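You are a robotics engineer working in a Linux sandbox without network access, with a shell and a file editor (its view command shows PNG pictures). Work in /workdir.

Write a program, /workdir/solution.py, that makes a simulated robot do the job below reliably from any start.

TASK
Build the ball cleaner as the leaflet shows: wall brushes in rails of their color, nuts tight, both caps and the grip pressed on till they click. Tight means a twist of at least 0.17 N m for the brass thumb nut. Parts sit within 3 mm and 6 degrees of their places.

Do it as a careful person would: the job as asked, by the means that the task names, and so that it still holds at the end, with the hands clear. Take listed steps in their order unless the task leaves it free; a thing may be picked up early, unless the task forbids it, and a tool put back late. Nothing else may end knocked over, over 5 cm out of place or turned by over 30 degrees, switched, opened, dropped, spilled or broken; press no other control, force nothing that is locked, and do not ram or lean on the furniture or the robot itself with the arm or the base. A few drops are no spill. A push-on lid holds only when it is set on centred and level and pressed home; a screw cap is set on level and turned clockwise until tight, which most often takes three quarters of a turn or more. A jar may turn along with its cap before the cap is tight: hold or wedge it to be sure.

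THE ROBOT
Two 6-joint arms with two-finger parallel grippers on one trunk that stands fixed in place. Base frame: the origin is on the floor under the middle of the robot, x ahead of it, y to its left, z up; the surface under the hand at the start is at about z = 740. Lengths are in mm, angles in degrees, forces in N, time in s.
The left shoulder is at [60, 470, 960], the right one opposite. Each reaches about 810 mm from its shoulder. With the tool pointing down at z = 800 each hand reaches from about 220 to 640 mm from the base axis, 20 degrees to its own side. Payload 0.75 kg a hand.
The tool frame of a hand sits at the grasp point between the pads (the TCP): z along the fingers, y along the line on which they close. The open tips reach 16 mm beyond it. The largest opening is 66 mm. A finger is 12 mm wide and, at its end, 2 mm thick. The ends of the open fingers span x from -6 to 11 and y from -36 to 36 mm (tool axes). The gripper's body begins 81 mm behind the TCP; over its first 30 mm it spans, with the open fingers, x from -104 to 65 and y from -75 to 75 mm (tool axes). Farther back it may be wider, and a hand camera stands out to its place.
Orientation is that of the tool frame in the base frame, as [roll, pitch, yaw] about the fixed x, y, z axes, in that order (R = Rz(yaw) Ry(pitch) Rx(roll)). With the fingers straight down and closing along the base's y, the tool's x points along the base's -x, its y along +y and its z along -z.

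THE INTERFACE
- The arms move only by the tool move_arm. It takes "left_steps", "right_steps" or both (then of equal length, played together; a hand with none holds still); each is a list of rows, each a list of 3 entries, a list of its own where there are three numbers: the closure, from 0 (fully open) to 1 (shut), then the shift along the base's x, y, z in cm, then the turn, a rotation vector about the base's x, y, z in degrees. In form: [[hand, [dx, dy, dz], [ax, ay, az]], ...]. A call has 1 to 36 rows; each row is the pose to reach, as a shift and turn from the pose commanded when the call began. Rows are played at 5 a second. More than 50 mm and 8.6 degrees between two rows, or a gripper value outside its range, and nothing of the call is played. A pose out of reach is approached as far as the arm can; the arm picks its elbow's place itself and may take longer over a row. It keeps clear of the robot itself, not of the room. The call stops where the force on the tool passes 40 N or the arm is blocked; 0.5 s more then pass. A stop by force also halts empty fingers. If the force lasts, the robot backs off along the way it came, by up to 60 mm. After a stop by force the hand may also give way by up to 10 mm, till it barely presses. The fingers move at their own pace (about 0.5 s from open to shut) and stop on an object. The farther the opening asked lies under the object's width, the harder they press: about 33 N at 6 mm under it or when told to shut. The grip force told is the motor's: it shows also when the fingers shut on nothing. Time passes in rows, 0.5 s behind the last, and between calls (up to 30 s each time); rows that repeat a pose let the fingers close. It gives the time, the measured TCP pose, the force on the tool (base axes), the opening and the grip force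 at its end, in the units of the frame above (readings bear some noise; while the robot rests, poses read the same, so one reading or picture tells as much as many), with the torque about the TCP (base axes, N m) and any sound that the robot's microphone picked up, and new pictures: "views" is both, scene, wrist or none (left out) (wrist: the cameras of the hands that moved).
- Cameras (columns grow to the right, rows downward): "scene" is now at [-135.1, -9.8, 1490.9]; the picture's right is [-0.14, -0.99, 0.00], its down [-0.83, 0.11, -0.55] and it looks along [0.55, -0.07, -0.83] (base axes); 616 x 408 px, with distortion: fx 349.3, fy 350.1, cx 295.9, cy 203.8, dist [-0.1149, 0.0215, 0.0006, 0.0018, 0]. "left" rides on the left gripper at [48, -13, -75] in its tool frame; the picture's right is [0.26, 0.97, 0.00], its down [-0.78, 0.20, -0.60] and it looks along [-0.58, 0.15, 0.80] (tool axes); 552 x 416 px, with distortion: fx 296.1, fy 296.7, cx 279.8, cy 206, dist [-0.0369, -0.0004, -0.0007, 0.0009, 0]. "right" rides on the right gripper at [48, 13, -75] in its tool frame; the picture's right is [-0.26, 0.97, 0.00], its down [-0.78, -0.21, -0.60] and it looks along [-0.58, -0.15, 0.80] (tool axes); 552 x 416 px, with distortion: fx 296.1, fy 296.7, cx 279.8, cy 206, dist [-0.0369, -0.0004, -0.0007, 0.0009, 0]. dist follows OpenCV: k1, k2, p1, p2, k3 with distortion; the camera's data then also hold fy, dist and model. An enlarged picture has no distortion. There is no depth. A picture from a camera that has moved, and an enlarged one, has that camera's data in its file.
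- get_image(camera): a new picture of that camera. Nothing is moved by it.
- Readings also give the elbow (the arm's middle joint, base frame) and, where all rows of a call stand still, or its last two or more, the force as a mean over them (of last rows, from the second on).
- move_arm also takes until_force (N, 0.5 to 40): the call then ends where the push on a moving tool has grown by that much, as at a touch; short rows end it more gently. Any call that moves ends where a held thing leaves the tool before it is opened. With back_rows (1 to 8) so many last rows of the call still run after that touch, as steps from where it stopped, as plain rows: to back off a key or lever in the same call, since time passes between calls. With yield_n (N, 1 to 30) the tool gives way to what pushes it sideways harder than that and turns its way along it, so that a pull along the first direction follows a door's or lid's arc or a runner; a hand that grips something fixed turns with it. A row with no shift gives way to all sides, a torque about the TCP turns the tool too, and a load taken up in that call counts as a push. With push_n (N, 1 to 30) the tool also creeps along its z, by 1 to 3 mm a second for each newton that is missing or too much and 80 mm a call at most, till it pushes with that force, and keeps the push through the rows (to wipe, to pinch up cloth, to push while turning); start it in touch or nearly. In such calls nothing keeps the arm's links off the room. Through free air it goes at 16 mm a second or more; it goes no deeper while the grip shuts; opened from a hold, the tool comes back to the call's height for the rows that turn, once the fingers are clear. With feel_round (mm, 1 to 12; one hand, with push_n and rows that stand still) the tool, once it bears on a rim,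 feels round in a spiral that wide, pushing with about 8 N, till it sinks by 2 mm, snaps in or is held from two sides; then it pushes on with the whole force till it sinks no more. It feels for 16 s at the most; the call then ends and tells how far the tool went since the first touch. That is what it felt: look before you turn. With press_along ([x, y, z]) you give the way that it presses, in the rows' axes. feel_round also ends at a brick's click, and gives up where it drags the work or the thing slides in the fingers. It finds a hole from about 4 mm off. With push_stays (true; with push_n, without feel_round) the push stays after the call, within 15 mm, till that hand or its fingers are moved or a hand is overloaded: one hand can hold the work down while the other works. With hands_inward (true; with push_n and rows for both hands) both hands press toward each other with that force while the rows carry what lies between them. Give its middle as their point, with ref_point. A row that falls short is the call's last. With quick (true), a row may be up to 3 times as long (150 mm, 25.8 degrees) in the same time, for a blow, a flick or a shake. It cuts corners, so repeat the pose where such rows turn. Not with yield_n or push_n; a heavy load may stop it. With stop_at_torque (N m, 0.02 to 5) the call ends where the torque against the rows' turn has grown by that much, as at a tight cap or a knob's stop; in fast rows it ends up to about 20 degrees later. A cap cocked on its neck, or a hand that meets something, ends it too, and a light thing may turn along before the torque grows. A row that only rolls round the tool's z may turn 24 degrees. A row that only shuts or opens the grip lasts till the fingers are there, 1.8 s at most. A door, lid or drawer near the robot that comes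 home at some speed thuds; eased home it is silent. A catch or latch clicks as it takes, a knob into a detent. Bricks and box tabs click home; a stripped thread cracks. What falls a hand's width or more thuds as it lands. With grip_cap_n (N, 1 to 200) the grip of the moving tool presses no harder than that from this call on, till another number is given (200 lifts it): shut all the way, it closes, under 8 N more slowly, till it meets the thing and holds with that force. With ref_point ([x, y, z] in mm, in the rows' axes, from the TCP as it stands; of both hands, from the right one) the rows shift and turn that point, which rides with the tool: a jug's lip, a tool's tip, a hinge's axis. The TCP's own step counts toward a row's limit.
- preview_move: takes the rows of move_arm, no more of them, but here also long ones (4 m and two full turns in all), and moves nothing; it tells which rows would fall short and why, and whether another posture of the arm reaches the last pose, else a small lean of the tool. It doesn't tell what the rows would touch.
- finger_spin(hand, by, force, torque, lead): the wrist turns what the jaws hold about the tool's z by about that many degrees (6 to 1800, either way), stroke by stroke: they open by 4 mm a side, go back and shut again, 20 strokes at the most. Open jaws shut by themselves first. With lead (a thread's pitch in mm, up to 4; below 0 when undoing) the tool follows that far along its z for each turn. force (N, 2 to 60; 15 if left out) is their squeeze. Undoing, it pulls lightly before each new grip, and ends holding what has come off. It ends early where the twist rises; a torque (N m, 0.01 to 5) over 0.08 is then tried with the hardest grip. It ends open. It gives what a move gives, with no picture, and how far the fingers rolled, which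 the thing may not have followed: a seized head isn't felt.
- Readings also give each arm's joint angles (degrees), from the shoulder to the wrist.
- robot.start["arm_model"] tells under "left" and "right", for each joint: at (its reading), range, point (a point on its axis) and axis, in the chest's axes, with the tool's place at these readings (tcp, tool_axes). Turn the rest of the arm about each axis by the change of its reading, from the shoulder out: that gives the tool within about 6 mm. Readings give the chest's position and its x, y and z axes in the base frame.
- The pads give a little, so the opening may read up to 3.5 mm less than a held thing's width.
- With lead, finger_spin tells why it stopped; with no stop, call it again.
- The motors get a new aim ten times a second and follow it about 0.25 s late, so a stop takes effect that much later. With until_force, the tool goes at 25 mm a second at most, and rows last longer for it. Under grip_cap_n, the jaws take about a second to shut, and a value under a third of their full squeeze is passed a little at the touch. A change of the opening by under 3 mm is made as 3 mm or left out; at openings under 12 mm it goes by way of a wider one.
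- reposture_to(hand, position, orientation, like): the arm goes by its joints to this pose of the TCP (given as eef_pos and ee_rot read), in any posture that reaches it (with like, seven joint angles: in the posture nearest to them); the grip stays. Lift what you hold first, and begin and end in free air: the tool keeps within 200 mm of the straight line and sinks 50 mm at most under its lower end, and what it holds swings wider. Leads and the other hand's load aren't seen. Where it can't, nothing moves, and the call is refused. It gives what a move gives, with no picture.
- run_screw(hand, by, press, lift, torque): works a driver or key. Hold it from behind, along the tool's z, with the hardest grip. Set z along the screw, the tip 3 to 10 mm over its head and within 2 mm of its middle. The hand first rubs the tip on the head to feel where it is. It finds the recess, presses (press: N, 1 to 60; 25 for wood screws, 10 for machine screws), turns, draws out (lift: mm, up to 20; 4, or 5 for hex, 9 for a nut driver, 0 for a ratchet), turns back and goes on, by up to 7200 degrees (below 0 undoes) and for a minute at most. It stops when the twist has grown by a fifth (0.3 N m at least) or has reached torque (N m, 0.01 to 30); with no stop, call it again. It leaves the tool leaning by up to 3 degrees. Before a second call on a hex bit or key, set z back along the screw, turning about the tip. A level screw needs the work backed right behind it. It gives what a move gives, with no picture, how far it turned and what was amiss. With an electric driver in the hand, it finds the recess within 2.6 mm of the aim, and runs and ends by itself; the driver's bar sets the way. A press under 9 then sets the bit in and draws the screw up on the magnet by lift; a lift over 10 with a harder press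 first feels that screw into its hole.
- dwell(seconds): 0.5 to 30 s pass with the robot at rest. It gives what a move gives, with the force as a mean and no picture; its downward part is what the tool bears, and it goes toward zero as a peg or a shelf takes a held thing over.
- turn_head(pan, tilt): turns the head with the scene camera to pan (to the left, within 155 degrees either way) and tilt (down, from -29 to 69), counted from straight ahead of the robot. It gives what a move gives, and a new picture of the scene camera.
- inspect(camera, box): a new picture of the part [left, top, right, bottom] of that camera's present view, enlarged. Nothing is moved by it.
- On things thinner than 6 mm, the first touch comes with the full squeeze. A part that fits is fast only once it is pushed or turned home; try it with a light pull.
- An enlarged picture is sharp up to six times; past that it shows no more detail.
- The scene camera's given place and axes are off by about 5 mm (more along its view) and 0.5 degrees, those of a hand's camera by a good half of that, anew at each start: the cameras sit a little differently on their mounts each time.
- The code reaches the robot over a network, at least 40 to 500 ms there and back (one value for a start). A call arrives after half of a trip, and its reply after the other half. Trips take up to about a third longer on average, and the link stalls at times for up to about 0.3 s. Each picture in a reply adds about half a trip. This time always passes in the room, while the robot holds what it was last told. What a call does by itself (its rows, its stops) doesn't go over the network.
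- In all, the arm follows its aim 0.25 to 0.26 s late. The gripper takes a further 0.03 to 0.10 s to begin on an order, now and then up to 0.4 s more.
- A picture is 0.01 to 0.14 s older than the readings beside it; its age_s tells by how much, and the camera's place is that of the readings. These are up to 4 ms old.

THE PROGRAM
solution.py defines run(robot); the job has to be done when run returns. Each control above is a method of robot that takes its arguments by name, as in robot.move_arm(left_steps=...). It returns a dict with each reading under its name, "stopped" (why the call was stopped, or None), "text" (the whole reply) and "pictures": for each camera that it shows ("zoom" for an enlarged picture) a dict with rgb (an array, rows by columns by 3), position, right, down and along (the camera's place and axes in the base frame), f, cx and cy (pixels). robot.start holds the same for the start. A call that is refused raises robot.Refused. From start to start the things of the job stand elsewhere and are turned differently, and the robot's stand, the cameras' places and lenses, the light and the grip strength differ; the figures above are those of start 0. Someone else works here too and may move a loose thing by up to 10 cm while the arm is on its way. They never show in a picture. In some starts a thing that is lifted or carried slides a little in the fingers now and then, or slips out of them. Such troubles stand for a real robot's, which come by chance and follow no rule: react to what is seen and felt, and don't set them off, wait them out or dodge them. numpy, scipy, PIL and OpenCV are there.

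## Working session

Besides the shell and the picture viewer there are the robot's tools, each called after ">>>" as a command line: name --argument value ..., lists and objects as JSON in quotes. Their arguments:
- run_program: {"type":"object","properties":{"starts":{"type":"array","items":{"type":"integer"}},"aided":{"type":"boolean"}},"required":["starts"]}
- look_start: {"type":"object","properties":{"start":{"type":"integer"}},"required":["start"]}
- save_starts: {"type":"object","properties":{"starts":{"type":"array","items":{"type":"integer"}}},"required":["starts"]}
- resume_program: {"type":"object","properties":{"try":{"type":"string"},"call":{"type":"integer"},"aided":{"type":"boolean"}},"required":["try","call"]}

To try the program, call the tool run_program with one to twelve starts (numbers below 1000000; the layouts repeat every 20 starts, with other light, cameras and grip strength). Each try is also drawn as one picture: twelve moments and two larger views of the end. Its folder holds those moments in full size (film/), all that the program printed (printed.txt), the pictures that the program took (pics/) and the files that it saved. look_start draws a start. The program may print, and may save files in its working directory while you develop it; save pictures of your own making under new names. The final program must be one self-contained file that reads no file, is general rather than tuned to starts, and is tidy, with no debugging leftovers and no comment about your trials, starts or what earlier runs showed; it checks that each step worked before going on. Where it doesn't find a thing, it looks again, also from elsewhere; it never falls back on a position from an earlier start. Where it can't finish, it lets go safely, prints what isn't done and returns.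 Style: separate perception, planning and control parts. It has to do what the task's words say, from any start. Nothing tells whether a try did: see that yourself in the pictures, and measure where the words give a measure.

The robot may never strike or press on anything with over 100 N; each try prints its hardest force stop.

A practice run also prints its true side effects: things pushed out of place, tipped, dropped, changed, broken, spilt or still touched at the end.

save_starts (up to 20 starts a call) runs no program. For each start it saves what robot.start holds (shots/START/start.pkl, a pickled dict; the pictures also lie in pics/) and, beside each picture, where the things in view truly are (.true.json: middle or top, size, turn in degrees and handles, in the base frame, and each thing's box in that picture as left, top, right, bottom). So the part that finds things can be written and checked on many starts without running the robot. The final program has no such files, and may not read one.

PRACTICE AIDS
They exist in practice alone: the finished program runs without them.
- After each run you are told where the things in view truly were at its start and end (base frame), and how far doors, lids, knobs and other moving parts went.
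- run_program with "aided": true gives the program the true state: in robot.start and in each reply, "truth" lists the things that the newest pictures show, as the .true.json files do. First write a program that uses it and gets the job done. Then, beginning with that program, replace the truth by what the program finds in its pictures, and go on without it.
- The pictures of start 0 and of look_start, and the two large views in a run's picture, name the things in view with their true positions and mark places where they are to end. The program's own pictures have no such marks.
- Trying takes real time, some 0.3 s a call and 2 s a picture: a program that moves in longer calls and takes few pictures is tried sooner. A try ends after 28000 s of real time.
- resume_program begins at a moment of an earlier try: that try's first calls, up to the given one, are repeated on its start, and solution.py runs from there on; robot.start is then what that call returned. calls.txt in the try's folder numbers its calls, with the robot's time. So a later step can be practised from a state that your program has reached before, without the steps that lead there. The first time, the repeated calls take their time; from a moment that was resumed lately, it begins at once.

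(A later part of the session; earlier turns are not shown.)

```bash
cd /workdir; wc -l src/*.py; cat build.sh; ls runs | tail -20
```

```text
   318 src/a_geometry.py
   157 src/b_parts.py
   276 src/c_vision.py
   252 src/d_belief.py
   352 src/e_scene.py
   331 src/ea_plan.py
   229 src/f_control.py
   339 src/g_skills.py
   195 src/h_job.py
  2449 total
#!/bin/bash
# build.sh [dev script]: concatenates the sources into solution.py
cd /workdir
if [ -n "$1" ]; then cat src/*.py dev/harness.py dev/common.py "$@" > solution.py; else cat src/*.py > solution.py; fi
python3 -m py_compile solution.py
031_start112
031_start113
031_start116
031_start117
031_start119
031_start120
031_start121
031_start122
032_start140
032_start141
032_start142
032_start143
032_start144
032_start145
032_start146
032_start147
032_start148
032_start149
032_start150
032_start152
```

```bash
cd /workdir; cat src/a_geometry.py src/b_parts.py
```

```text
"""Builds the ball cleaner from its leaflet with two soft arms and three cameras.

Lengths are in mm, angles in degrees, and poses are 4 x 4 matrices in the base frame.
"""
from collections import namedtuple
from functools import cached_property
from itertools import chain, islice

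import cv2
import numpy as np
from scipy.linalg import block_diag
from scipy.spatial import ConvexHull
from scipy.spatial.transform import Rotation

# =============================================================================
# Geometry: poses and solid shapes
# =============================================================================


def turn(vector):
    """Rotation matrix of a rotation vector."""
    return cv2.Rodrigues(np.radians(np.asarray(vector, float)))[0]


def turn_vector(rotation):
    return Rotation.from_matrix(rotation).as_rotvec(degrees=True)


def pose(position=(0, 0, 0), rotation=None):
    matrix = np.eye(4)
    matrix[:3, 3] = position
    if rotation is not None:
        matrix[:3, :3] = rotation
    return matrix


def upright(x=0.0, y=0.0, z=0.0, yaw=0.0):
    return pose((x, y, z), turn((0, 0, yaw)))


def inverse(matrix):
    return pose(-matrix[:3, :3].T @ matrix[:3, 3], matrix[:3, :3].T)


def apply(matrix, points):
    return np.asarray(points, float) @ matrix[:3, :3].T + matrix[:3, 3]


def twist_pose(twist):
    """Pose of six numbers: a shift and a rotation vector."""
    return pose(twist[:3], turn(twist[3:]))


def pose_twist(matrix):
    return np.r_[matrix[:3, 3], turn_vector(matrix[:3, :3])]


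def adjoint(matrix):
    """Takes a small twist of the frame `matrix` to the frame that it is given in."""
    rotation = matrix[:3, :3]
    result = np.kron(np.eye(2), rotation)
    result[:3, 3:] = np.radians(np.cross(matrix[:3, 3], rotation.T).T)
    return result


def spread(*sigmas):
    """Covariance of independent errors."""
    return np.diag(np.square(np.array(sigmas, float)))


def carried(matrix, cov):
    """The covariance of a twist of the frame `matrix`, in the frame that it is given in."""
    return adjoint(matrix) @ cov @ adjoint(matrix).T


def yaw_of(matrix):
    return np.degrees(np.arctan2(matrix[1, 0] - matrix[0, 1], matrix[0, 0] + matrix[1, 1]))


def tilt_of(matrix):
    return np.degrees(np.arccos(np.clip(matrix[2, 2], -1, 1)))


def angle_between(first, second):
    return np.linalg.norm(turn_vector(first[:3, :3].T @ second[:3, :3]))


def yaws(step):
    return [upright(yaw=yaw) for yaw in range(0, 360, step)]


def lifted(matrix, height):
    return pose((0, 0, height)) @ matrix


def wrap(angle, period=360.0):
    return (angle + period / 2) % period - period / 2


def polar(radius, angle):
    return radius * np.cos(np.radians(angle)), radius * np.sin(np.radians(angle))


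def along(start, end, step):
    """Evenly spaced points inside a line, with its direction at each."""
    start, end = np.asarray(start, float), np.asarray(end, float)
    length = np.linalg.norm(end - start)
    count = max(1, round(length / step))
    points = start + np.outer((np.arange(count) + 0.5) / count, end - start)
    return points, np.tile((end - start) / length, (count, 1))


UP = np.array([0.0, 0.0, 1.0])
CUBE = np.array([(x, y, z) for x in (-1, 1) for y in (-1, 1) for z in (-1, 1)])


class Round:
    """An upright cylinder or cone; without a colour it is a hole."""

    def __init__(self, radius, low, high, colour=None, at=(0, 0), top_radius=None, edges=True):
        self.radii = (radius, radius if top_radius is None else top_radius)
        self.low, self.high, self.colour, self.edges = low, high, colour, edges
        self.at = np.array(at, float)
        self.bounds = (np.r_[self.at - max(self.radii), low], np.r_[self.at + max(self.radii), high])

    def radius_at(self, z):
        return np.interp(z, (self.low, self.high), self.radii)

    def holds(self, x, y, z):
        near = np.hypot(x - self.at[0], y - self.at[1]) <= self.radius_at(z)
        return near & (z >= self.low) & (z <= self.high)

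    def corners(self, step):
        """Points on its edges, each with the normals of the two faces that meet there."""
        for z, radius in zip((self.low, self.high), self.radii):
            count = max(12, round(2 * np.pi * radius / step))
            out = np.c_[(*polar(1, np.arange(count) * 360 / count), np.zeros(count))]
            yield np.r_[self.at, z] + radius * out, out, np.tile(UP, (count, 1))

    def flanks(self, step):
        """Points on its axis with their radii, from which its outline is found."""
        points = along((*self.at, self.low), (*self.at, self.high), step)[0]
        return np.c_[points, self.radius_at(points[:, 2])]


class Prism:
    """An upright prism on a convex outline; without a colour it is a hole."""

    def __init__(self, outline, low, high, colour=None, edges=True):
        outline = np.array(outline, float)
        self.outline = outline[ConvexHull(outline).vertices]
        self.low, self.high, self.colour, self.edges = low, high, colour, edges
        sides = np.roll(self.outline, -1, axis=0) - self.outline
        self.normals = np.c_[sides[:, 1], -sides[:, 0], np.zeros(len(sides))]
        self.normals /= np.linalg.norm(self.normals, axis=1, keepdims=True)
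        self.bounds = (np.r_[outline.min(0), low], np.r_[outline.max(0), high])

    def holds(self, x, y, z):
        within = True
        for corner, normal in zip(self.outline, self.normals):
            within = within & ((x - corner[0]) * normal[0] + (y - corner[1]) * normal[1] <= 0)
        return within & (z >= self.low) & (z <= self.high)

    def corners(self, step):
        for i, (corner, normal) in enumerate(zip(self.outline, self.normals)):
            following = self.outline[(i + 1) % len(self.outline)]
            lines = [((*corner, z), (*following, z), UP) for z in (self.low, self.high)]
            if normal @ self.normals[i - 1] < 0.6:
                lines.append(((*corner, self.low), (*corner, self.high), self.normals[i - 1]))
            for start, end, other in lines:
                points = along(start, end, step)[0]
                yield points, np.tile(normal, (len(points), 1)), np.tile(other, (len(points), 1))

    def flanks(self, step):
        return np.zeros((0, 4))


def block(xs, ys, zs, colour=None, yaw=0.0, edges=True):
    outline = np.array([(x, y) for x in xs for y in ys], float) @ turn((0, 0, yaw))[:2, :2].T
    return Prism(outline, *zs, colour, edges)


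def rounded(circles, low, high, colour):
    """A prism drawn tight round some circles, each given as (x, y, radius)."""
    angles = np.arange(0, 360, 15)
    outline = np.vstack([np.c_[polar(radius, angles)] + (x, y) for x, y, radius in circles])
    return Prism(outline, low, high, colour)


class Model:
    """A part made of shapes, added or cut away in their order, with points on its edges."""

    def __init__(self, shapes, step=2.5, cell=0.5):
        self.shapes, self.cell = shapes, cell
        solids = [shape for shape in shapes if shape.colour]
        self.low = np.min([shape.bounds[0] for shape in solids], axis=0)
        self.high = np.max([shape.bounds[1] for shape in solids], axis=0)
        self.size = np.linalg.norm(self.high - self.low)
        self.hull = np.vstack([corner[0] for shape in solids for corner in shape.corners(step)])
        drawn = [shape for shape in shapes if shape.edges]
        found = [corner for shape in drawn for corner in shape.corners(step)]
        points, first, second = (np.vstack(column) for column in zip(*found))
        filled = sum(self.holds(points + 0.2 * (a * first + b * second)).astype(int)
                     for a in (-1, 1) for b in (-1, 1))
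        real = filled % 2 == 1
        self.points, self.tangents = points[real], np.cross(first, second)[real]
        self.flanks = np.vstack([np.zeros((0, 4))] + [s.flanks(step) for s in drawn if s.colour])

    def holds(self, points):
        filled = np.zeros(len(points), bool)
        for shape in self.shapes:
            filled[shape.holds(*points.T)] = bool(shape.colour)
        return filled

    @cached_property
    def cells(self):
        """The part as a grid of shape numbers (0 is empty), to trace lines of sight through."""
        axes = [np.arange(a + self.cell / 2, b, self.cell) for a, b in zip(self.low, self.high)]
        cells = np.zeros([len(axis) for axis in axes], np.uint8)
        for i, shape in enumerate(self.shapes):
            box = tuple(slice(*np.searchsorted(axis, ends)) for axis, ends in zip(axes, zip(*shape.bounds)))
            within = shape.holds(*np.ix_(*(axis[span] for axis, span in zip(axes, box))))
            cells[box][within] = i + 1 if shape.colour else 0
        return cells

    @cached_property
    def relief(self):
        """The height of the part over each cell of its ground plan, with a border of nothing."""
        filled = self.cells > 0
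        tops = self.low[2] + self.cell * (filled.shape[2] - filled[..., ::-1].argmax(2))
        return np.pad(np.where(filled.any(2), tops, -np.inf), 1, constant_values=-np.inf)

    def top(self, spots):
        index = np.clip((spots - self.low[:2]) / self.cell + 1, 0, np.array(self.relief.shape) - 1)
        return self.relief[tuple(index.astype(int).T)]

    def edges(self, eye):
        """Edge points with their directions and a spot in the free air beside each.

        They take in the outlines of round sides as seen from `eye`.
        """
        centres, radii = self.flanks[:, :3], self.flanks[:, 3]
        toward = eye[:2] - centres[:, :2]
        bearing = np.degrees(np.arctan2(toward[:, 1], toward[:, 0]))
        half = np.degrees(np.arccos(np.minimum(radii / np.linalg.norm(toward, axis=1), 1)))
        found = [(self.points, self.tangents, self.points)]
        for side in (-1, 1):
            out = np.c_[(*polar(1, bearing + side * half), np.zeros(len(radii)))]
            rim = centres + out * radii[:, None]
            real = ~self.holds(rim + 0.3 * out) & self.holds(rim - 0.3 * out)
            found.append((rim[real], np.tile(UP, (real.sum(), 1)), (rim + self.cell * out)[real]))
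        return [np.vstack(column) for column in zip(*found)]

    def trace(self, starts, ends):
        """Shape numbers met along straight lines, one row for each line."""
        span = ends - starts
        span[np.abs(span) < 1e-9] = 1e-9
        a, b = (self.low - starts) / span, (self.high - starts) / span
        enter = np.maximum(np.minimum(a, b).max(1), 0)
        leave = np.minimum(np.maximum(a, b).min(1), 1)
        crossing = enter < leave
        if not crossing.any():
            return np.zeros((len(starts), 1), np.uint8)
        first = (starts + enter[:, None] * span - self.low)[crossing] / self.cell
        inside = ((leave - enter)[:, None] * span)[crossing] / self.cell
        count = int(np.linalg.norm(inside, axis=1).max() / 1.5) + 1
        shares = (np.arange(count, dtype=np.float32) + 0.5) / count
        index = tuple(np.clip((first[:, k, None] + inside[:, k, None] * shares).astype(int), 0, size - 1)
                      for k, size in enumerate(self.cells.shape))
        met = np.zeros((len(starts), count), np.uint8)
        met[crossing] = self.cells[index]
        return met

    def surface(self, eye, count):
        """Some points on the faces that are seen from `eye`, with their colours."""
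        filled = np.argwhere(self.cells[::2, ::2, ::2])
        inner = self.low + (2 * filled[np.random.default_rng(0).integers(len(filled), size=count)] + 0.5) * self.cell
        toward = (eye - inner) / np.linalg.norm(eye - inner, axis=1, keepdims=True)
        shares = np.arange(0, self.size, 1.0)
        lines = inner[:, None] + toward[:, None] * shares[::-1, None]
        index = ((lines - self.low) / self.cell).astype(int)
        inside = np.all((lines >= self.low) & (index < self.cells.shape), axis=2)
        met = np.zeros(inside.shape, np.uint8)
        met[inside] = self.cells[tuple(index[inside].T)]
        first = np.arange(count), np.argmax(met > 0, axis=1)
        return lines[first], [self.shapes[number - 1].colour for number in met[first]]

    def hides(self, points, eye):
        toward = eye - points
        starts = points + 3 * self.cell * toward / np.linalg.norm(toward, axis=1, keepdims=True)
        return np.count_nonzero(self.trace(starts, np.tile(eye, (len(points), 1))), axis=1) > 1


class Wedge:
    """A convex lump of the robot: it hides what lies behind it and has a few sharp edges."""

    def __init__(self, vertices, lines=()):
        self.vertices = np.array(vertices, float)
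        self.planes = ConvexHull(self.vertices).equations
        sampled = [along(start, end, 1.5) for start, end in lines]
        self.points = np.vstack([np.zeros((0, 3))] + [points for points, _ in sampled])
        self.tangents = np.vstack([np.zeros((0, 3))] + [tangents for _, tangents in sampled])

    def edges(self, eye):
        return self.points, self.tangents, self.points

    def meets(self, points, margin):
        return np.any(np.all(points @ self.planes[:, :3].T + self.planes[:, 3] < margin, axis=1))

    def hides(self, points, eye):
        height = points @ self.planes[:, :3].T + self.planes[:, 3]
        rate = (eye - points) @ self.planes[:, :3].T
        crossing = -height / np.where(np.abs(rate) < 1e-9, 1e-9, rate)
        enter = np.where(rate < 0, crossing, 0).max(1)
        leave = np.where(rate >= 0, crossing, 1).min(1)
        return np.maximum(enter, 0) < leave


# =============================================================================
# The kit: shapes of the parts, their seats in the leaflet, and the robot's hand
# =============================================================================

EARS = np.array([0, -110, 110])
STUDS = [polar(88, angle) for angle in EARS]
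RAILS = {135: "red", -135: "blue", -45: "red", 45: "blue"}
PORT = (-46, 0)
CRANK_PIN, CRANK_TOP = (0, -62.5), 10
FLOOR, RAIL_TOP, RIM, POST_TOP, STUD_TOP = 16, 64, 78, 57, 103


# Each colour beside the table's: its tint, how far that may be off, and its least and most brightness.
Colour = namedtuple("Colour", "tint slack dark bright")
COLOURS = {
    "wood": Colour((1.17, 1.03, 0.81), 0.14, 0.55, 1.04), "cream": Colour((1.05, 1.02, 0.94), 0.09, 1.0, 1.5),
    "black": Colour((1.03, 1.0, 0.97), 0.35, 0.0, 0.4), "grey": Colour((1.05, 1.0, 0.95), 0.18, 0.15, 0.9),
    "steel": Colour((1.04, 1.0, 0.96), 0.17, 0.45, 0.85), "brass": Colour((1.5, 1.12, 0.37), 0.22, 0.3, 0.8),
    "yellow": Colour((1.43, 1.17, 0.4), 0.3, 0.1, 0.6), "orange": Colour((1.73, 0.92, 0.35), 0.25, 0.25, 0.8),
    "red": Colour((1.9, 0.62, 0.48), 0.33, 0.08, 0.7), "blue": Colour((0.52, 0.88, 1.6), 0.42, 0.08, 0.75),
    "teal": Colour((0.47, 1.28, 1.25), 0.27, 0.2, 0.85), "green": Colour((0.66, 1.45, 0.89), 0.18, 0.3, 0.65),
    "dark green": Colour((0.74, 1.31, 0.95), 0.3, 0.05, 0.5),
}


def studs():
    return [shape for at in STUDS
            for shape in (Round(11, 8, RIM, "dark green", at), Round(3, RIM, STUD_TOP - 1, "steel", at))]


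def tub_shapes():
    shapes = [rounded([(x, y, 19.5) for x in (-75.5, 75.5) for y in (-75.5, 75.5)], 0, 8, "dark green"),
              Round(74.5, 8, 72.5, "dark green"), Round(79, 72.5, RIM, "dark green"), Round(70, FLOOR, RIM),
              Round(4, FLOOR, POST_TOP - 4, "steel"), *studs()]
    heights = (FLOOR, RAIL_TOP)
    for angle, colour in RAILS.items():
        shapes += [block((56.5, 69.5), (-24.5, 24.5), heights, colour, angle),
                   block((59.75, 66.25), (-20.25, 20.25), heights, None, angle),
                   block((55, 60), (-16, 16), heights, None, angle)]
    return shapes


def ears(colour):
    return [shape for at in STUDS for shape in (Round(11, 0, 5, colour, at), Round(3.9, 0, 5, None, at))]


def wall_brush(colour, bristles):
    return [block((-3, 3), (-20, 20), (0, 60), colour),
            block((-13, -3), (-12, 12), (4, 48), bristles, edges=False)]


def rotor_shapes():
    paddles = [block((0, 44), (-1.75, 1.75), (1, 28), "orange", angle) for angle in (60, 180, -60)]
    return paddles + [Round(10.5, 0, 30, "orange"), Round(6, 30, 69, "steel"), SQUARE, Round(3, 79.5, 87.5, "steel")]


SQUARE = block((-4.25, 4.25), (-4.25, 4.25), (69, 79.5), "steel")
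BAND = [Round(79.5, 0, 5, "black"), Round(70.3, 0, 5)]
DISC = [Round(79, 0, 5, "cream"), Round(10.2, 0, 5)]
COLLAR = [Round(25, 5, 17, "cream", PORT), Round(22, 0, 17, None, PORT)]
# `period` is the turn after which a thing looks the same again: 0 for a round one.
# `share` is the least share of its outline that shows as edges in a picture.
Kind = namedtuple("Kind", "period share model")
KINDS = {
    "board": Kind(180, 0.38, Model([block((-140, 140), (-160, 160), (0, 9), "wood")], 6, 1.5)),
    "tub": Kind(360, 0.42, Model(tub_shapes(), 3, 1)),
    "floor brush": Kind(0, 0.48, Model([Round(47, 0, 2.5, "black"), Round(45, 2.5, 13, "yellow", edges=False),
                                        Round(11.5, 2.5, 24, "black"), Round(4.4, 0, 24)])),
    "red wall brush": Kind(360, 0.48, Model(wall_brush("red", "black"))),
    "blue wall brush": Kind(360, 0.48, Model(wall_brush("blue", "grey"))),
    "rotor": Kind(360, 0.48, Model(rotor_shapes())),
    "seal ring": Kind(360, 0.48, Model(BAND + ears("black"), 3)),
    "lid": Kind(360, 0.4, Model(DISC + COLLAR + ears("cream"), 3)),
    "nut": Kind(0, 0.56, Model([Round(6.75, 0, 7, "brass"), Round(12.4, 7, 17, "brass"), Round(3.7, 0, 14)], 2)),
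    "port cap": Kind(0, 0.58, Model([Round(29, 0, 11.5, "green"), Round(27, 11.5, 13, "green", edges=False),
                                     Round(25.5, 0, 9)])),
    "bushing": Kind(0, 0.6, Model([Round(9.5, 0, 6.5, "teal"), Round(14.9, 6.5, 19, "teal"), Round(6.4, 0, 19)], 2)),
    "crank": Kind(360, 0.47, Model([rounded([(0, 0, 12), (*CRANK_PIN, 9)], 0, 10, "steel"),
                                    block((-4.6, 4.6), (-4.6, 4.6), (0, 10)), Round(4, 10, 34, "steel", CRANK_PIN)], 2)),
    "shaft cap": Kind(0, 0.6, Model([Round(10.3, 0, 12.5, "black"), Round(5, 12.5, 15.5, "black", edges=False)], 2)),
    "grip": Kind(0, 0.56, Model([Round(10.8, 0, 31, "red"), Round(12.4, 31, 37, "red"),
                                 Round(6, 37, 40, "red", edges=False), Round(4.5, 0, 26)], 2)),
}
WALL_BRUSHES = ("red wall brush", "blue wall brush")
KIT = ["board", "board", "tub", "lid", "seal ring", "floor brush", "rotor", *WALL_BRUSHES * 2,
       "port cap", "crank", "grip", "bushing", "nut", "nut", "nut", "shaft cap"]
# These things look the same at some turns but for a detail, whose colours count by a weight beside its edges.
LOOKALIKES = {
    "tub": (yaws(90), Model(studs()), 0.4), "rotor": (yaws(120), Model([SQUARE], 1), 0),
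    "seal ring": (yaws(4), Model(ears("black")), 0.6), "lid": (yaws(4), Model(COLLAR + ears("cream")), 0.4),
}
# A wall brush looks the same end for end, but for the bare strip over its bristles.
END_FOR_END = pose((0, 0, 60), turn((180, 0, 0)))
# Bare steel mirrors what lies round it, so only some of it shows its own colour.
MIRRORING = ("crank",)
ON_PEGS = {"seal ring": 12, "lid": 12}
# After a fall, a wide part is first looked for by its round body, which is the same at all turns.
BODIES = {"seal ring": Model(BAND, 3), "lid": Model(DISC, 3)}
# The ways in which a fallen part comes to rest: toward which side it tips, and how far.
TIPS = {
    "red wall brush": [(0, 90), (180, 90)], "blue wall brush": [(0, 90), (180, 90)],
    "rotor": [(0, 108), (120, 108), (-120, 108)], "crank": [(0, 90), (180, 90)], "grip": [(0, 87)],
    "nut": [(0, 51), (0, 90), (0, 180)], "bushing": [(0, 50), (0, 90), (0, 180)],
    "port cap": [(0, 90), (0, 180)], "shaft cap": [(0, 90), (0, 180)],
}


def rests(name):
    """The poses in which a part can lie, each over the middle of its patch of ground."""
    poses = []
    for side, angle in [(0, 0)] * (name not in WALL_BRUSHES) + TIPS.get(name, []):
        rotation = turn((*polar(angle, side + 90), 0))
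        points = KINDS[name].model.hull @ rotation.T
        poses.append(pose(-np.r_[(points.min(0) + points.max(0))[:2] / 2, points[:, 2].min()], rotation))
    return poses


def finger(side):
    """The blade and the root of one finger, from the middle of its pad."""
    def mirrored(points):
        return [(x, side * y, z) for x, y, z in points]

    blade = [(x, y, 17.7) for x in (-2.2, 8.8) for y in (0, 3)]
    blade += [(x, y, -41.3) for x, y in ((21.3, 0), (-21.7, 3), (21.3, 26), (-21.7, 26))]
    lines = (((7.9, 0.3, 16.7), (-1.5, 0.3, 16.7)), ((7.9, 1.5, 16.7), (16.9, 16.9, -24.3)),
             ((-1.5, 0, 16.7), (-15.6, 3.8, -24.3)))
    root = [(x, y, z) for y in (3, 36)
            for x, z in ((19, -35), (27, -41), (32, -54), (32, -79), (-28, -79), (-20, -39))]
    return Wedge(mirrored(blade), [mirrored(line) for line in lines]), Wedge(mirrored(root))


FINGERS = {side: finger(side) for side in (-1, 1)}


def fingers(width):
    return [(lump, pose((0, side * width / 2, 0))) for side in (-1, 1) for lump in FINGERS[side]]


def box(xs, ys, zs):
    return Wedge([(x, y, z) for x in xs for y in ys for z in zs])


PALM = [box((-104, 65), (-40, 40), (-81, -150)), box((-35, 35), (-75, 75), (-75, -125)),
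        box((-40, 40), (-40, 40), (-125, -235)), box((35, 70), (-35, 35), (-62, -90))]
PALM_CORNERS = np.vstack([lump.vertices for lump in PALM])
TRUNK = box((-300, 142), (-650, 650), (870, 902))
DOWN = pose(rotation=np.diag([-1.0, 1.0, -1.0]))
PINCH = np.array([3.0, 0.0, 11.0])
TIP = 6.7
OPEN = 66.0


def hand_pose(spot, yaw=0.0, lean=0.0):
    """The tool's pose with the fingers' pinch at a spot; it leans toward its camera."""
    return upright(*spot, yaw) @ pose(rotation=turn((0, -lean, 0))) @ DOWN @ pose(-PINCH)
```

```bash
cd /workdir; cat src/c_vision.py src/d_belief.py
```

```text
# =============================================================================
# Perception: fitting the models to pictures
# =============================================================================

Fit = namedtuple("Fit", "pose cov share count")
OVEREXPOSED = 246


class Picture:
    """One picture with its lens, the camera's pose as read, and its edges."""

    def __init__(self, data):
        self.rgb = np.asarray(data["rgb"])
        self.focal = np.array([data["f"], data.get("fy") or data["f"]])
        self.centre = np.array([data["cx"], data["cy"]])
        self.dist = np.zeros(5) if data.get("dist") is None else np.asarray(data["dist"], float)
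        axes = np.column_stack([data["right"], data["down"], data["along"]])
        self.read = pose(data["position"], Rotation.from_matrix(axes).as_matrix())
        self.size = np.array(self.rgb.shape[1::-1])
        self.smooth = cv2.GaussianBlur(self.rgb.astype(np.float32), (0, 0), 0.7)
        tones = 40 * np.log(self.smooth + 40)
        slopes = [cv2.Sobel(tones, cv2.CV_32F, *axis, scale=0.125) for axis in ((1, 0), (0, 1))]
        self.tensor = [(slopes[a] * slopes[b]).sum(2) for a, b in ((0, 0), (0, 1), (1, 1))]
        self.grain = max(0.25, float(np.sqrt(np.percentile((self.tensor[0] + self.tensor[2])[::3, ::3], 50))))
        self._likeness = {}

    def project(self, points):
        x, y = (points[:, :2] / np.maximum(points[:, 2:], 1)).T
        k1, k2, p1, p2, _ = self.dist
        r2 = np.minimum(x * x + y * y, 3.0)
        gain = 1 + r2 * (k1 + r2 * k2)
        bent = np.c_[x * gain + 2 * p1 * x * y + p2 * (r2 + 2 * x * x),
                     y * gain + 2 * p2 * x * y + p1 * (r2 + 2 * y * y)]
        return bent * self.focal + self.centre

    def shows(self, points, margin=3):
        pixels = self.project(points)
        return (points[:, 2] > 20) & np.all((pixels > margin) & (pixels < self.size - 1 - margin), axis=1)

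    @cached_property
    def gaps(self):
        """For eight edge directions, each pixel's distance from the nearest such edge."""
        xx, xy, yy = (cv2.GaussianBlur(part, (0, 0), 0.8) for part in self.tensor)
        strength = np.sqrt(np.hypot(xx - yy, 2 * xy))
        angle = 0.5 * np.arctan2(2 * xy, xx - yy)
        slopes = [(100 * strength * f(angle)).astype(np.int16) for f in (np.cos, np.sin)]
        limit = 100 * (0.5 + 1.5 * self.grain)
        edges = cv2.Canny(*slopes, 0.7 * limit, limit, L2gradient=True) > 0
        marks = [edges & (np.abs(wrap(np.degrees(angle) - 22.5 * k, 180)) < 20) for k in range(8)]
        return np.stack([cv2.distanceTransform((~mark).astype(np.uint8), cv2.DIST_L2, 3) for mark in marks])

    def indices(self, points):
        """Rows and columns of the pixels in which points of any array shape lie."""
        pixels = np.clip(self.project(points.reshape(-1, 3)) + 0.5, 0, self.size - 1).astype(int)
        return pixels[:, 1].reshape(points.shape[:-1]), pixels[:, 0].reshape(points.shape[:-1])

    def likeness(self, name, white):
        """How much each pixel looks like a colour, from 0 to 1; an overexposed channel may stand for a brighter one."""
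        if name not in self._likeness:
            colour, balanced = COLOURS[name], (self.smooth + 1) / white.astype(np.float32)
            tint, clipped = np.float32(colour.tint), self.smooth > OVEREXPOSED
            level = np.where(clipped, np.float32(1.4), balanced / tint).min(2, keepdims=True)
            balanced = np.maximum(balanced, level * tint)
            brightness = balanced.mean(2)
            off = np.square(balanced / brightness[..., None] - tint).sum(2) / colour.slack ** 2
            beyond = (brightness - np.clip(brightness, colour.dark, colour.bright)) / 0.07
            self._likeness[name] = np.exp(-off ** 2 - beyond ** 2)
        return self._likeness[name]

    def colour_share(self, points, colours, white):
        """How well points, along the last axis of an array, show their colours."""
        rows, columns = self.indices(points)
        return np.mean([self.likeness(name, white)[rows[..., i], columns[..., i]]
                        for i, name in enumerate(colours)], axis=0)

    def edges_across(self, pixels, normals, reach):
        """Offsets and weights of the five strongest edges on a line across each pixel."""
        steps = np.arange(-reach - 2, reach + 3, dtype=np.float32)
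        tones = 0
        for side in (-1.5, 0, 1.5):
            origins = pixels + side * normals[:, ::-1] * (1, -1)
            xs, ys = ((origins[:, k, None] + normals[:, k, None] * steps).astype(np.float32) for k in (0, 1))
            tones = tones + cv2.remap(self.smooth, xs, ys, cv2.INTER_LINEAR, borderMode=cv2.BORDER_REPLICATE)
        tones = tones * 40 / (tones.mean(1, keepdims=True) + 120)
        slope = np.linalg.norm(tones[:, 2:] - tones[:, :-2], axis=2) / 2
        before, here, after = slope[:, :-2], slope[:, 1:-1], slope[:, 2:]
        peaks = np.where((here > before) & (here >= after), here, 0)
        offsets = steps[2:-2] + 0.5 * (before - after) / np.minimum(before - 2 * here + after, -1e-6)
        best = np.argsort(-peaks, axis=1)[:, :5]
        peaks = np.maximum(np.take_along_axis(peaks, best, 1) - self.grain, 0) ** 2
        weights = peaks / (peaks + (0.4 + self.grain) ** 2) * (peaks / (peaks[:, :1] + 1e-9)) ** 0.15
        return np.where(peaks > 0, np.take_along_axis(offsets, best, 1), 99), weights


class Outline:
    """The edge points of a rigid group of models that a camera sees.

    `members` are (model, pose in the group) and `blockers` are (model, pose in the camera's frame).
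    """

    def __init__(self, picture, members, placed, blockers=(), limit=700):
        self.picture = picture
        eye = inverse(placed)[:3, 3]
        found = []
        for model, where in members:
            points, tangents, beside = model.edges(apply(inverse(where), eye))
            found.append((apply(where, points), tangents @ where[:3, :3].T, apply(where, beside)))
        points, tangents, beside = (np.vstack(column) for column in zip(*found))
        seen = np.flatnonzero(picture.shows(apply(placed, points)))
        seen = seen[thinned(len(seen), 2 * limit)]
        hiding = [member for member in members if isinstance(member[0], Model)]
        for model, where in hiding + [(model, inverse(placed) @ at) for model, at in blockers]:
            if len(seen):
                local = inverse(where)
                seen = seen[~model.hides(apply(local, beside[seen]), apply(local, eye))]
        seen = seen[thinned(len(seen), limit)]
        self.points, self.tangents = points[seen], tangents[seen]

    def __len__(self):
        return len(self.points)

    def view(self, placed):
        """Pixels, edge normals, and the pixels' motion for each unit of twist."""
        spots = apply(placed, self.points)
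        pixels = self.picture.project(spots)
        by_shift = np.stack([self.picture.project(spots + 0.01 * axis) - pixels
                             for axis in placed[:3, :3].T], axis=2) / 0.01
        by_turn = np.radians(np.cross(self.points[:, None], by_shift))
        runs = np.einsum("nij,nj->ni", by_shift, self.tangents)
        normals = runs[:, ::-1] * (1, -1) / (np.linalg.norm(runs, axis=1, keepdims=True) + 1e-9)
        return pixels, normals, np.concatenate([by_shift, by_turn], axis=2)


def thinned(count, limit):
    """Indices of at most `limit` of `count` things, spread over all of them."""
    return np.sort(np.random.default_rng(0).permutation(count)[:limit])


def sector(normals):
    return np.round(np.degrees(np.arctan2(normals[:, 1], normals[:, 0])) / 22.5).astype(int) % 8


def sweep(picture, white, model, rest, turns, spots, step):
    """Tries a resting model at many spots and turns of its ground, all in the camera's frame.

    Returns the likely poses of the ground, the best first.
    """
    middle, tried = spots.mean(0), []
    slack = 1.5 + step * picture.focal[0] / middle[2]
    for rotation in turns:
        ground = pose(middle, rotation)
        points, colours = model.surface(inverse(ground @ rest)[:3, 3], 40)
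        points = apply(rest, points) @ rotation.T
        rough = picture.colour_share(spots[:, None] + points[:8], colours[:8], white)
        likely = spots[np.argsort(-rough)[:max(60, len(spots) // 12)]]
        outline = Outline(picture, [(model, rest)], ground, limit=90)
        if len(outline):
            pixels = picture.indices(likely[:, None] + outline.points @ rotation.T)
            gaps = picture.gaps[(sector(outline.view(ground)[1]), *pixels)]
            scores = picture.colour_share(likely[:, None] + points, colours, white) \
                + np.maximum(1 - gaps / slack, 0).mean(1)
            tried += [(scores[i], pose(likely[i], rotation)) for i in np.argsort(-scores)[:30]]
    return [ground for score, ground in sorted(tried, key=lambda entry: -entry[0]) if score > 0.6]


def hidden(points, blockers):
    """Tells for each of some points in the camera's frame whether it lies behind one of some blockers."""
    return np.any([np.zeros(len(points), bool)]
                  + [lump.hides(apply(inverse(at), points), inverse(at)[:3, 3]) for lump, at in blockers], axis=0)


def colour_fit(picture, white, model, placed, blockers):
    """How well a model's colours show on it, and how well just beside it, where they should not."""
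    eye = inverse(placed)[:3, 3]
    points, colours = model.surface(eye, 240)
    seen = np.flatnonzero(~hidden(apply(placed, points), blockers))
    if len(seen) < 40:
        return 0, 0
    points, colours = points[seen], [colours[i] for i in seen]
    steps = np.cross(points - eye, np.random.default_rng(0).standard_normal(points.shape))
    beside = points + max(6, model.size / 25) * steps / np.linalg.norm(steps, axis=1, keepdims=True)
    free = np.flatnonzero(~model.trace(np.tile(eye, (len(points), 1)), 2 * beside - eye).any(1))
    return (picture.colour_share(apply(placed, points), colours, white),
            picture.colour_share(apply(placed, beside[free]), [colours[i] for i in free], white) if len(free) else 0)


def contest(picture, white, model, placed, rival, blockers):
    """By how much a model's colours show better at one pose than at a rival one, where the two differ."""
    points, colours = model.surface(inverse(placed)[:3, 3], 2000)
    points, local = apply(placed, points), inverse(rival)
    met = model.trace(np.tile(local[:3, 3], (len(points), 1)), apply(local, 2 * points))
    others = [number and model.shapes[number - 1].colour for number in met[range(len(met)), np.argmax(met > 0, axis=1)]]
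    telling = [i for i in np.flatnonzero(~hidden(points, blockers)) if others[i] and others[i] != colours[i]]
    if len(telling) < 40:
        return 0
    own, other = (picture.colour_share(points[telling], [names[i] for i in telling], white) for names in (colours, others))
    return own - other


def search(outline, placed, cov, keep=4):
    """Draws poses from the prior and returns the few whose edges lie nearest to the picture's."""
    picture, random = outline.picture, np.random.default_rng(0)
    pixels, normals, motion = (part[thinned(len(outline), 200)] for part in outline.view(placed))
    root = np.linalg.cholesky(cov)
    motion = (motion @ root).astype(np.float32)
    scatter = np.sqrt(np.square(motion).sum((1, 2)).mean())
    direction = sector(normals)

    def cost(draws, slack):
        spots = pixels[:, :, None] + motion @ draws.T.astype(np.float32) + 0.5
        xs, ys = (np.clip(spots[:, k].astype(int), 0, picture.size[k] - 1) for k in (0, 1))
        gaps = np.minimum(picture.gaps[direction[:, None], ys, xs] / slack, 1)
        return gaps.mean(0) + 0.004 * np.square(draws).sum(1)

    def distinct(draws, costs, count, apart):
        order = np.argsort(costs)[:400]
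        draws, shifts = draws[order], motion[::10] @ draws[order].T
        free, chosen = np.ones(len(draws), bool), []
        while free.any() and len(chosen) < count:
            chosen.append(np.argmax(free))
            free &= np.sqrt(np.square(shifts - shifts[..., chosen[-1], None]).sum(1).mean(0)) > apart
        return draws[chosen]

    draws = 1.3 * random.standard_normal((2500, 6))
    draws[0] = 0
    slack = max(3.0, 0.35 * scatter)
    seeds = distinct(draws, cost(draws, slack), 10, 0.7 * slack)
    stiffness = np.einsum("nij,nik->jk", motion, motion) / len(motion)
    while True:
        step = np.linalg.cholesky(np.linalg.inv(stiffness / (0.3 * slack) ** 2 + 4 * np.eye(6)))
        slack = max(2.5, 0.75 * slack)
        draws = seeds[:, None] + random.standard_normal((len(seeds), 80, 6)) @ step.T
        draws[:, 0] = seeds
        costs = cost(draws.reshape(-1, 6), slack).reshape(len(seeds), -1)
        seeds = draws[np.arange(len(seeds)), costs.argmin(1)]
        if slack == 2.5:
            return [root @ seed for seed in distinct(seeds, costs.min(1), keep, 2.0)]


def refine(outline, prior, cov, twist, windows=(2.5, 1.8, 1.2, 0.9)):
    """Pulls the outline onto the nearest edges; returns the twist, its information and the support."""
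    stiffness = np.linalg.inv(cov)
    for window in windows:
        pixels, normals, motion = outline.view(prior @ twist_pose(twist))
        offsets, strengths = outline.picture.edges_across(pixels, normals, int(3 * window) + 1)
        rows = np.einsum("ni,nij->nj", normals, motion)
        worth = min(1.0, 60 / len(outline)) / 0.6 ** 2
        change = np.zeros(6)
        for _ in range(4):
            nearness = strengths * np.exp(-0.5 * np.square((offsets - (rows @ change)[:, None]) / window))
            weights = worth * nearness / (nearness.sum(1, keepdims=True) + 0.15)
            information = rows.T @ (rows * weights.sum(1, keepdims=True))
            pull = rows.T @ (weights * offsets).sum(1)
            change = np.linalg.solve(information + stiffness, pull - stiffness @ twist)
        twist = twist + change
    return twist, information, float(nearness.max(1).mean())


def fit(picture, members, prior, cov, blockers=()):
    """The pose of a group of models in the camera's frame, from a prior with its covariance.

    The result's share tells how much of the outline lies on edges of the picture.
    """
    outline = Outline(picture, members, prior, blockers)
    if len(outline) < 12:
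        return Fit(prior, cov, 0.0, len(outline))
    stiffness = np.linalg.inv(cov)
    tries = [refine(outline, prior, cov, seed) for seed in [np.zeros(6)] + search(outline, prior, cov)]
    twist = max(tries, key=lambda found: found[2] - 0.004 * found[0] @ stiffness @ found[0])[0]
    outline = Outline(picture, members, prior @ twist_pose(twist), blockers)
    if len(outline) < 12:
        return Fit(prior, cov, 0.0, len(outline))
    twist, information, share = refine(outline, prior, cov, twist, (1.8, 1.2, 0.9, 0.9))
    return Fit(prior @ twist_pose(twist), np.linalg.inv(information + stiffness), share, len(outline))


# =============================================================================
# Perception: what is believed about all poses, with their errors
# =============================================================================


class Belief:
    """One Kalman filter over the errors of the arms, the cameras and the things."""

    def __init__(self):
        self.cov = np.zeros((0, 0))
        self.owners = []

    def add(self, owner, cov):
        slot = slice(len(self.cov), len(self.cov) + len(cov))
        self.cov = block_diag(self.cov, cov)
        self.owners.append(owner)
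        return slot

    def redefine(self, slot, rows, cov=0):
        """Makes some errors a mix of the present ones, plus new noise."""
        change = np.eye(len(self.cov))
        change[slot] = rows
        self.cov = change @ self.cov @ change.T
        self.cov[slot, slot] += cov

    def learn(self, rows, before, shift, after):
        """Takes in that a mix of errors with covariance `before` is `shift`, with covariance `after`."""
        gain = self.cov @ rows.T @ np.linalg.inv(before)
        self.cov -= gain @ (before - after) @ gain.T
        self.cov = (self.cov + self.cov.T) / 2
        change = gain @ shift
        for owner in self.owners:
            owner.correct(change[owner.slot])


class Frame:
    """A frame that rides on another one; the belief holds the error of its pose there."""

    def __init__(self, belief, parent, local, cov):
        self.belief, self.parent, self.local = belief, parent, local
        self.slot = belief.add(self, cov)

    @property
    def pose(self):
        return self.parent.pose @ self.local if self.parent else self.local

    def rows(self):
        """How the belief's errors move this frame, in its own axes."""
        rows = np.zeros((6, len(self.belief.cov)))
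        rows[:, self.slot] = np.eye(6)
        return rows + adjoint(inverse(self.local)) @ self.parent.rows() if self.parent else rows

    def correct(self, change):
        self.local = self.local @ twist_pose(change)

    def seen_from(self, other):
        """Its pose in another frame, and how the belief's errors change that."""
        local = inverse(other.pose) @ self.pose
        return local, self.rows() - adjoint(inverse(local)) @ other.rows()

    def ride_on(self, parent):
        self.local, rows = self.seen_from(parent)
        self.parent = parent
        self.belief.redefine(self.slot, rows)

    def shift(self, offset):
        """Moves the frame by an offset in its own axes, and its errors with it."""
        self.local = self.local @ offset
        self.belief.redefine(self.slot, adjoint(inverse(offset)) @ np.eye(len(self.belief.cov))[self.slot])

    def put(self, parent, local, cov):
        """Forgets what was known of it."""
        self.parent, self.local = parent, local
        self.belief.redefine(self.slot, 0, cov)

    def loosen(self, cov):
        self.belief.cov[self.slot, self.slot] += cov

    def constrain(self, mixes, shifts, sigmas):
        """Takes in that some mixes of its own twist have the given values, within `sigmas`."""
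        rows = np.zeros((len(mixes), len(self.belief.cov)))
        rows[:, self.slot] = mixes
        before = rows @ self.belief.cov @ rows.T + spread(*sigmas)
        self.belief.learn(rows, before, np.asarray(shifts, float), 0 * before)


class Thing(Frame):
    """A part, a board or the tub; it has no parent as long as it is not found.

    `doubt` is the covariance of how it may shift unnoticed, `grasp` tells how it was last held,
    `fast` whether it is screwed or pressed on, `fallen` whether it was found out of its usual stance,
    and `misses` where a hand has looked for it in vain.
    """

    def __init__(self, belief, name):
        super().__init__(belief, None, np.eye(4), np.eye(6))
        self.name = name
        self.period, self.share, self.model = KINDS[name]
        self.size = self.model.size
        self.doubt, self.grasp, self.fast, self.fallen, self.misses = None, None, False, False, []

    @property
    def root(self):
        """The lowest thing of the stack that it stands in."""
        return self.parent.root if isinstance(self.parent, Thing) else self

    @property
    def corners(self):
        return apply(self.pose, np.where(CUBE > 0, self.model.high, self.model.low))

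    @property
    def top(self):
        return apply(self.pose, self.model.hull)[:, 2].max()

    def lose(self):
        """Takes it to be missing; its pose then tells where it was last."""
        self.put(None, self.pose, np.eye(6))

    def miss(self):
        """Notes that a hand did not find it where it was believed to be."""
        if not self.fast:
            self.misses.append(self.pose)
            self.lose()

    def recast(self, mistake):
        """Takes it to be in another pose that looks nearly the same."""
        self.shift(mistake)
        self.doubt = carried(inverse(mistake), self.doubt)
        self.grasp = self.grasp and self.grasp.moved(inverse(mistake))

    def rides_on(self, frame):
        return self.parent is frame or isinstance(self.parent, Thing) and self.parent.rides_on(frame)


class Chain:
    """The kinematics of one arm, as the robot gives them."""

    JOINTS = [0, 1, 3, 4, 5, 6]

    def __init__(self, model, chest):
        self.rest, self.limits = (np.array(model[key])[self.JOINTS] for key in ("at", "range"))
        self.points = apply(chest, np.array(model["point"])[self.JOINTS])
        self.axes = np.array(model["axis"])[self.JOINTS] @ chest[:3, :3].T
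        self.axes /= np.linalg.norm(self.axes, axis=1, keepdims=True)
        tool_axes = Rotation.from_matrix(np.transpose(model["tool_axes"])).as_matrix()
        self.tool = chest @ pose(model["tcp"], tool_axes)

    def links(self, joints):
        """The tool's pose, and a point on each joint's axis with its direction."""
        moved, points, axes = np.eye(4), [], []
        for point, axis, angle in zip(self.points, self.axes, joints - self.rest):
            points.append(apply(moved, point))
            axes.append(moved[:3, :3] @ axis)
            rotation = turn(axis * angle)
            moved = moved @ pose(point - rotation @ point, rotation)
        return moved @ self.tool, np.array(points), np.array(axes)

    def forward(self, joints):
        """The tool's pose, and its twist in its own axes for a degree of each joint."""
        tool, points, axes = self.links(joints)
        shifts = np.radians(np.cross(axes, tool[:3, 3] - points))
        return tool, np.hstack([shifts @ tool[:3, :3], axes @ tool[:3, :3]]).T

    def levers(self, joints):
        """The lever with which the hand's weight turns each joint."""
        tool, points, axes = self.links(joints)
        return -np.cross(axes, apply(tool, (0, 0, -110)) - points)[:, 2]

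    def guess(self, goal):
        """An elbow-up posture from which to solve for a pose."""
        def bearing(tool):
            away = apply(tool, (0, 0, -200)) - self.points[0]
            return np.degrees(np.arctan2(away[1], away[0]))

        swing = self.rest[0] + wrap(bearing(goal) - bearing(self.tool)) * self.axes[0, 2]
        joints = np.array([swing, 35, 90, 0, 55, 0])
        tool, motion = self.forward(joints)
        joints[5] = yaw_of(inverse(tool) @ goal) * motion[5, 5]
        return joints

    def solve(self, goal, joints):
        """Joint angles near `joints` that give this pose, or None."""
        joints, worth = np.array(joints, float), np.array([1, 1, 1, 3, 3, 3.0])
        for _ in range(40):
            tool, motion = self.forward(joints)
            miss, motion = worth * pose_twist(inverse(tool) @ goal), worth[:, None] * motion
            if np.abs(miss).max() < 0.01:
                return joints
            step = np.linalg.solve(motion.T @ motion + 0.01 * np.eye(6), motion.T @ miss)
            joints += step * min(1, 25 / np.abs(step).max())
            joints[2] = max(joints[2], self.limits[2, 0])
        return None


class Linkage:
    """Where an arm's wrist truly is: its joint readings with errors that are learnt from pictures.

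    Each joint has a fixed offset, a sag under its load, and a rest that drifts as the arm moves.
    """

    OFFSET = np.array([1.5, 1.5, 1.5, 2.5, 2.5, 2.5])
    SAG = np.array([0.01, 1.0, 1.0, 1.5, 1.5, 0.01])
    DRIFT = np.array([0.15, 0.15, 0.2, 0.35, 0.35, 0.35])

    def __init__(self, belief, chain, joints):
        self.belief, self.chain, self.joints = belief, chain, joints
        self.errors = np.zeros((3, 6))
        self.slot = belief.add(self, spread(*self.OFFSET, *self.SAG, *self.DRIFT))
        self._pose = None

    def shares(self, joints):
        """How much of each kind of error each joint shows in this posture."""
        return np.array([np.ones(6), self.chain.levers(joints) / (400, 400, 300, 100, 100, 100), np.ones(6)])

    def true_joints(self, joints):
        return joints + (self.errors * self.shares(joints)).sum(0)

    @property
    def pose(self):
        if self._pose is None:
            self._pose = self.chain.links(self.true_joints(self.joints))[0]
        return self._pose

    def rows(self):
        motion = self.chain.forward(self.true_joints(self.joints))[1]
        rows = np.zeros((6, len(self.belief.cov)))
        rows[:, self.slot] = np.hstack([motion * share for share in self.shares(self.joints)])
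        return rows

    def correct(self, change):
        self.errors += change.reshape(3, 6)
        self._pose = None

    def read(self, joints):
        kept = np.exp(-np.linalg.norm(joints - self.joints) / 60)
        drift = slice(self.slot.stop - 6, self.slot.stop)
        self.belief.redefine(drift, kept * np.eye(len(self.belief.cov))[drift],
                             (1 - kept ** 2) * spread(*self.DRIFT))
        self.errors[2] *= kept
        self.joints, self._pose = joints, None

    def solve(self, goal, guess):
        """The readings at which the wrist truly has this pose, or None."""
        true = self.chain.solve(goal, self.true_joints(guess))
        if true is None:
            return None
        joints = true
        for _ in range(2):
            joints = joints + true - self.true_joints(joints)
        return joints
```

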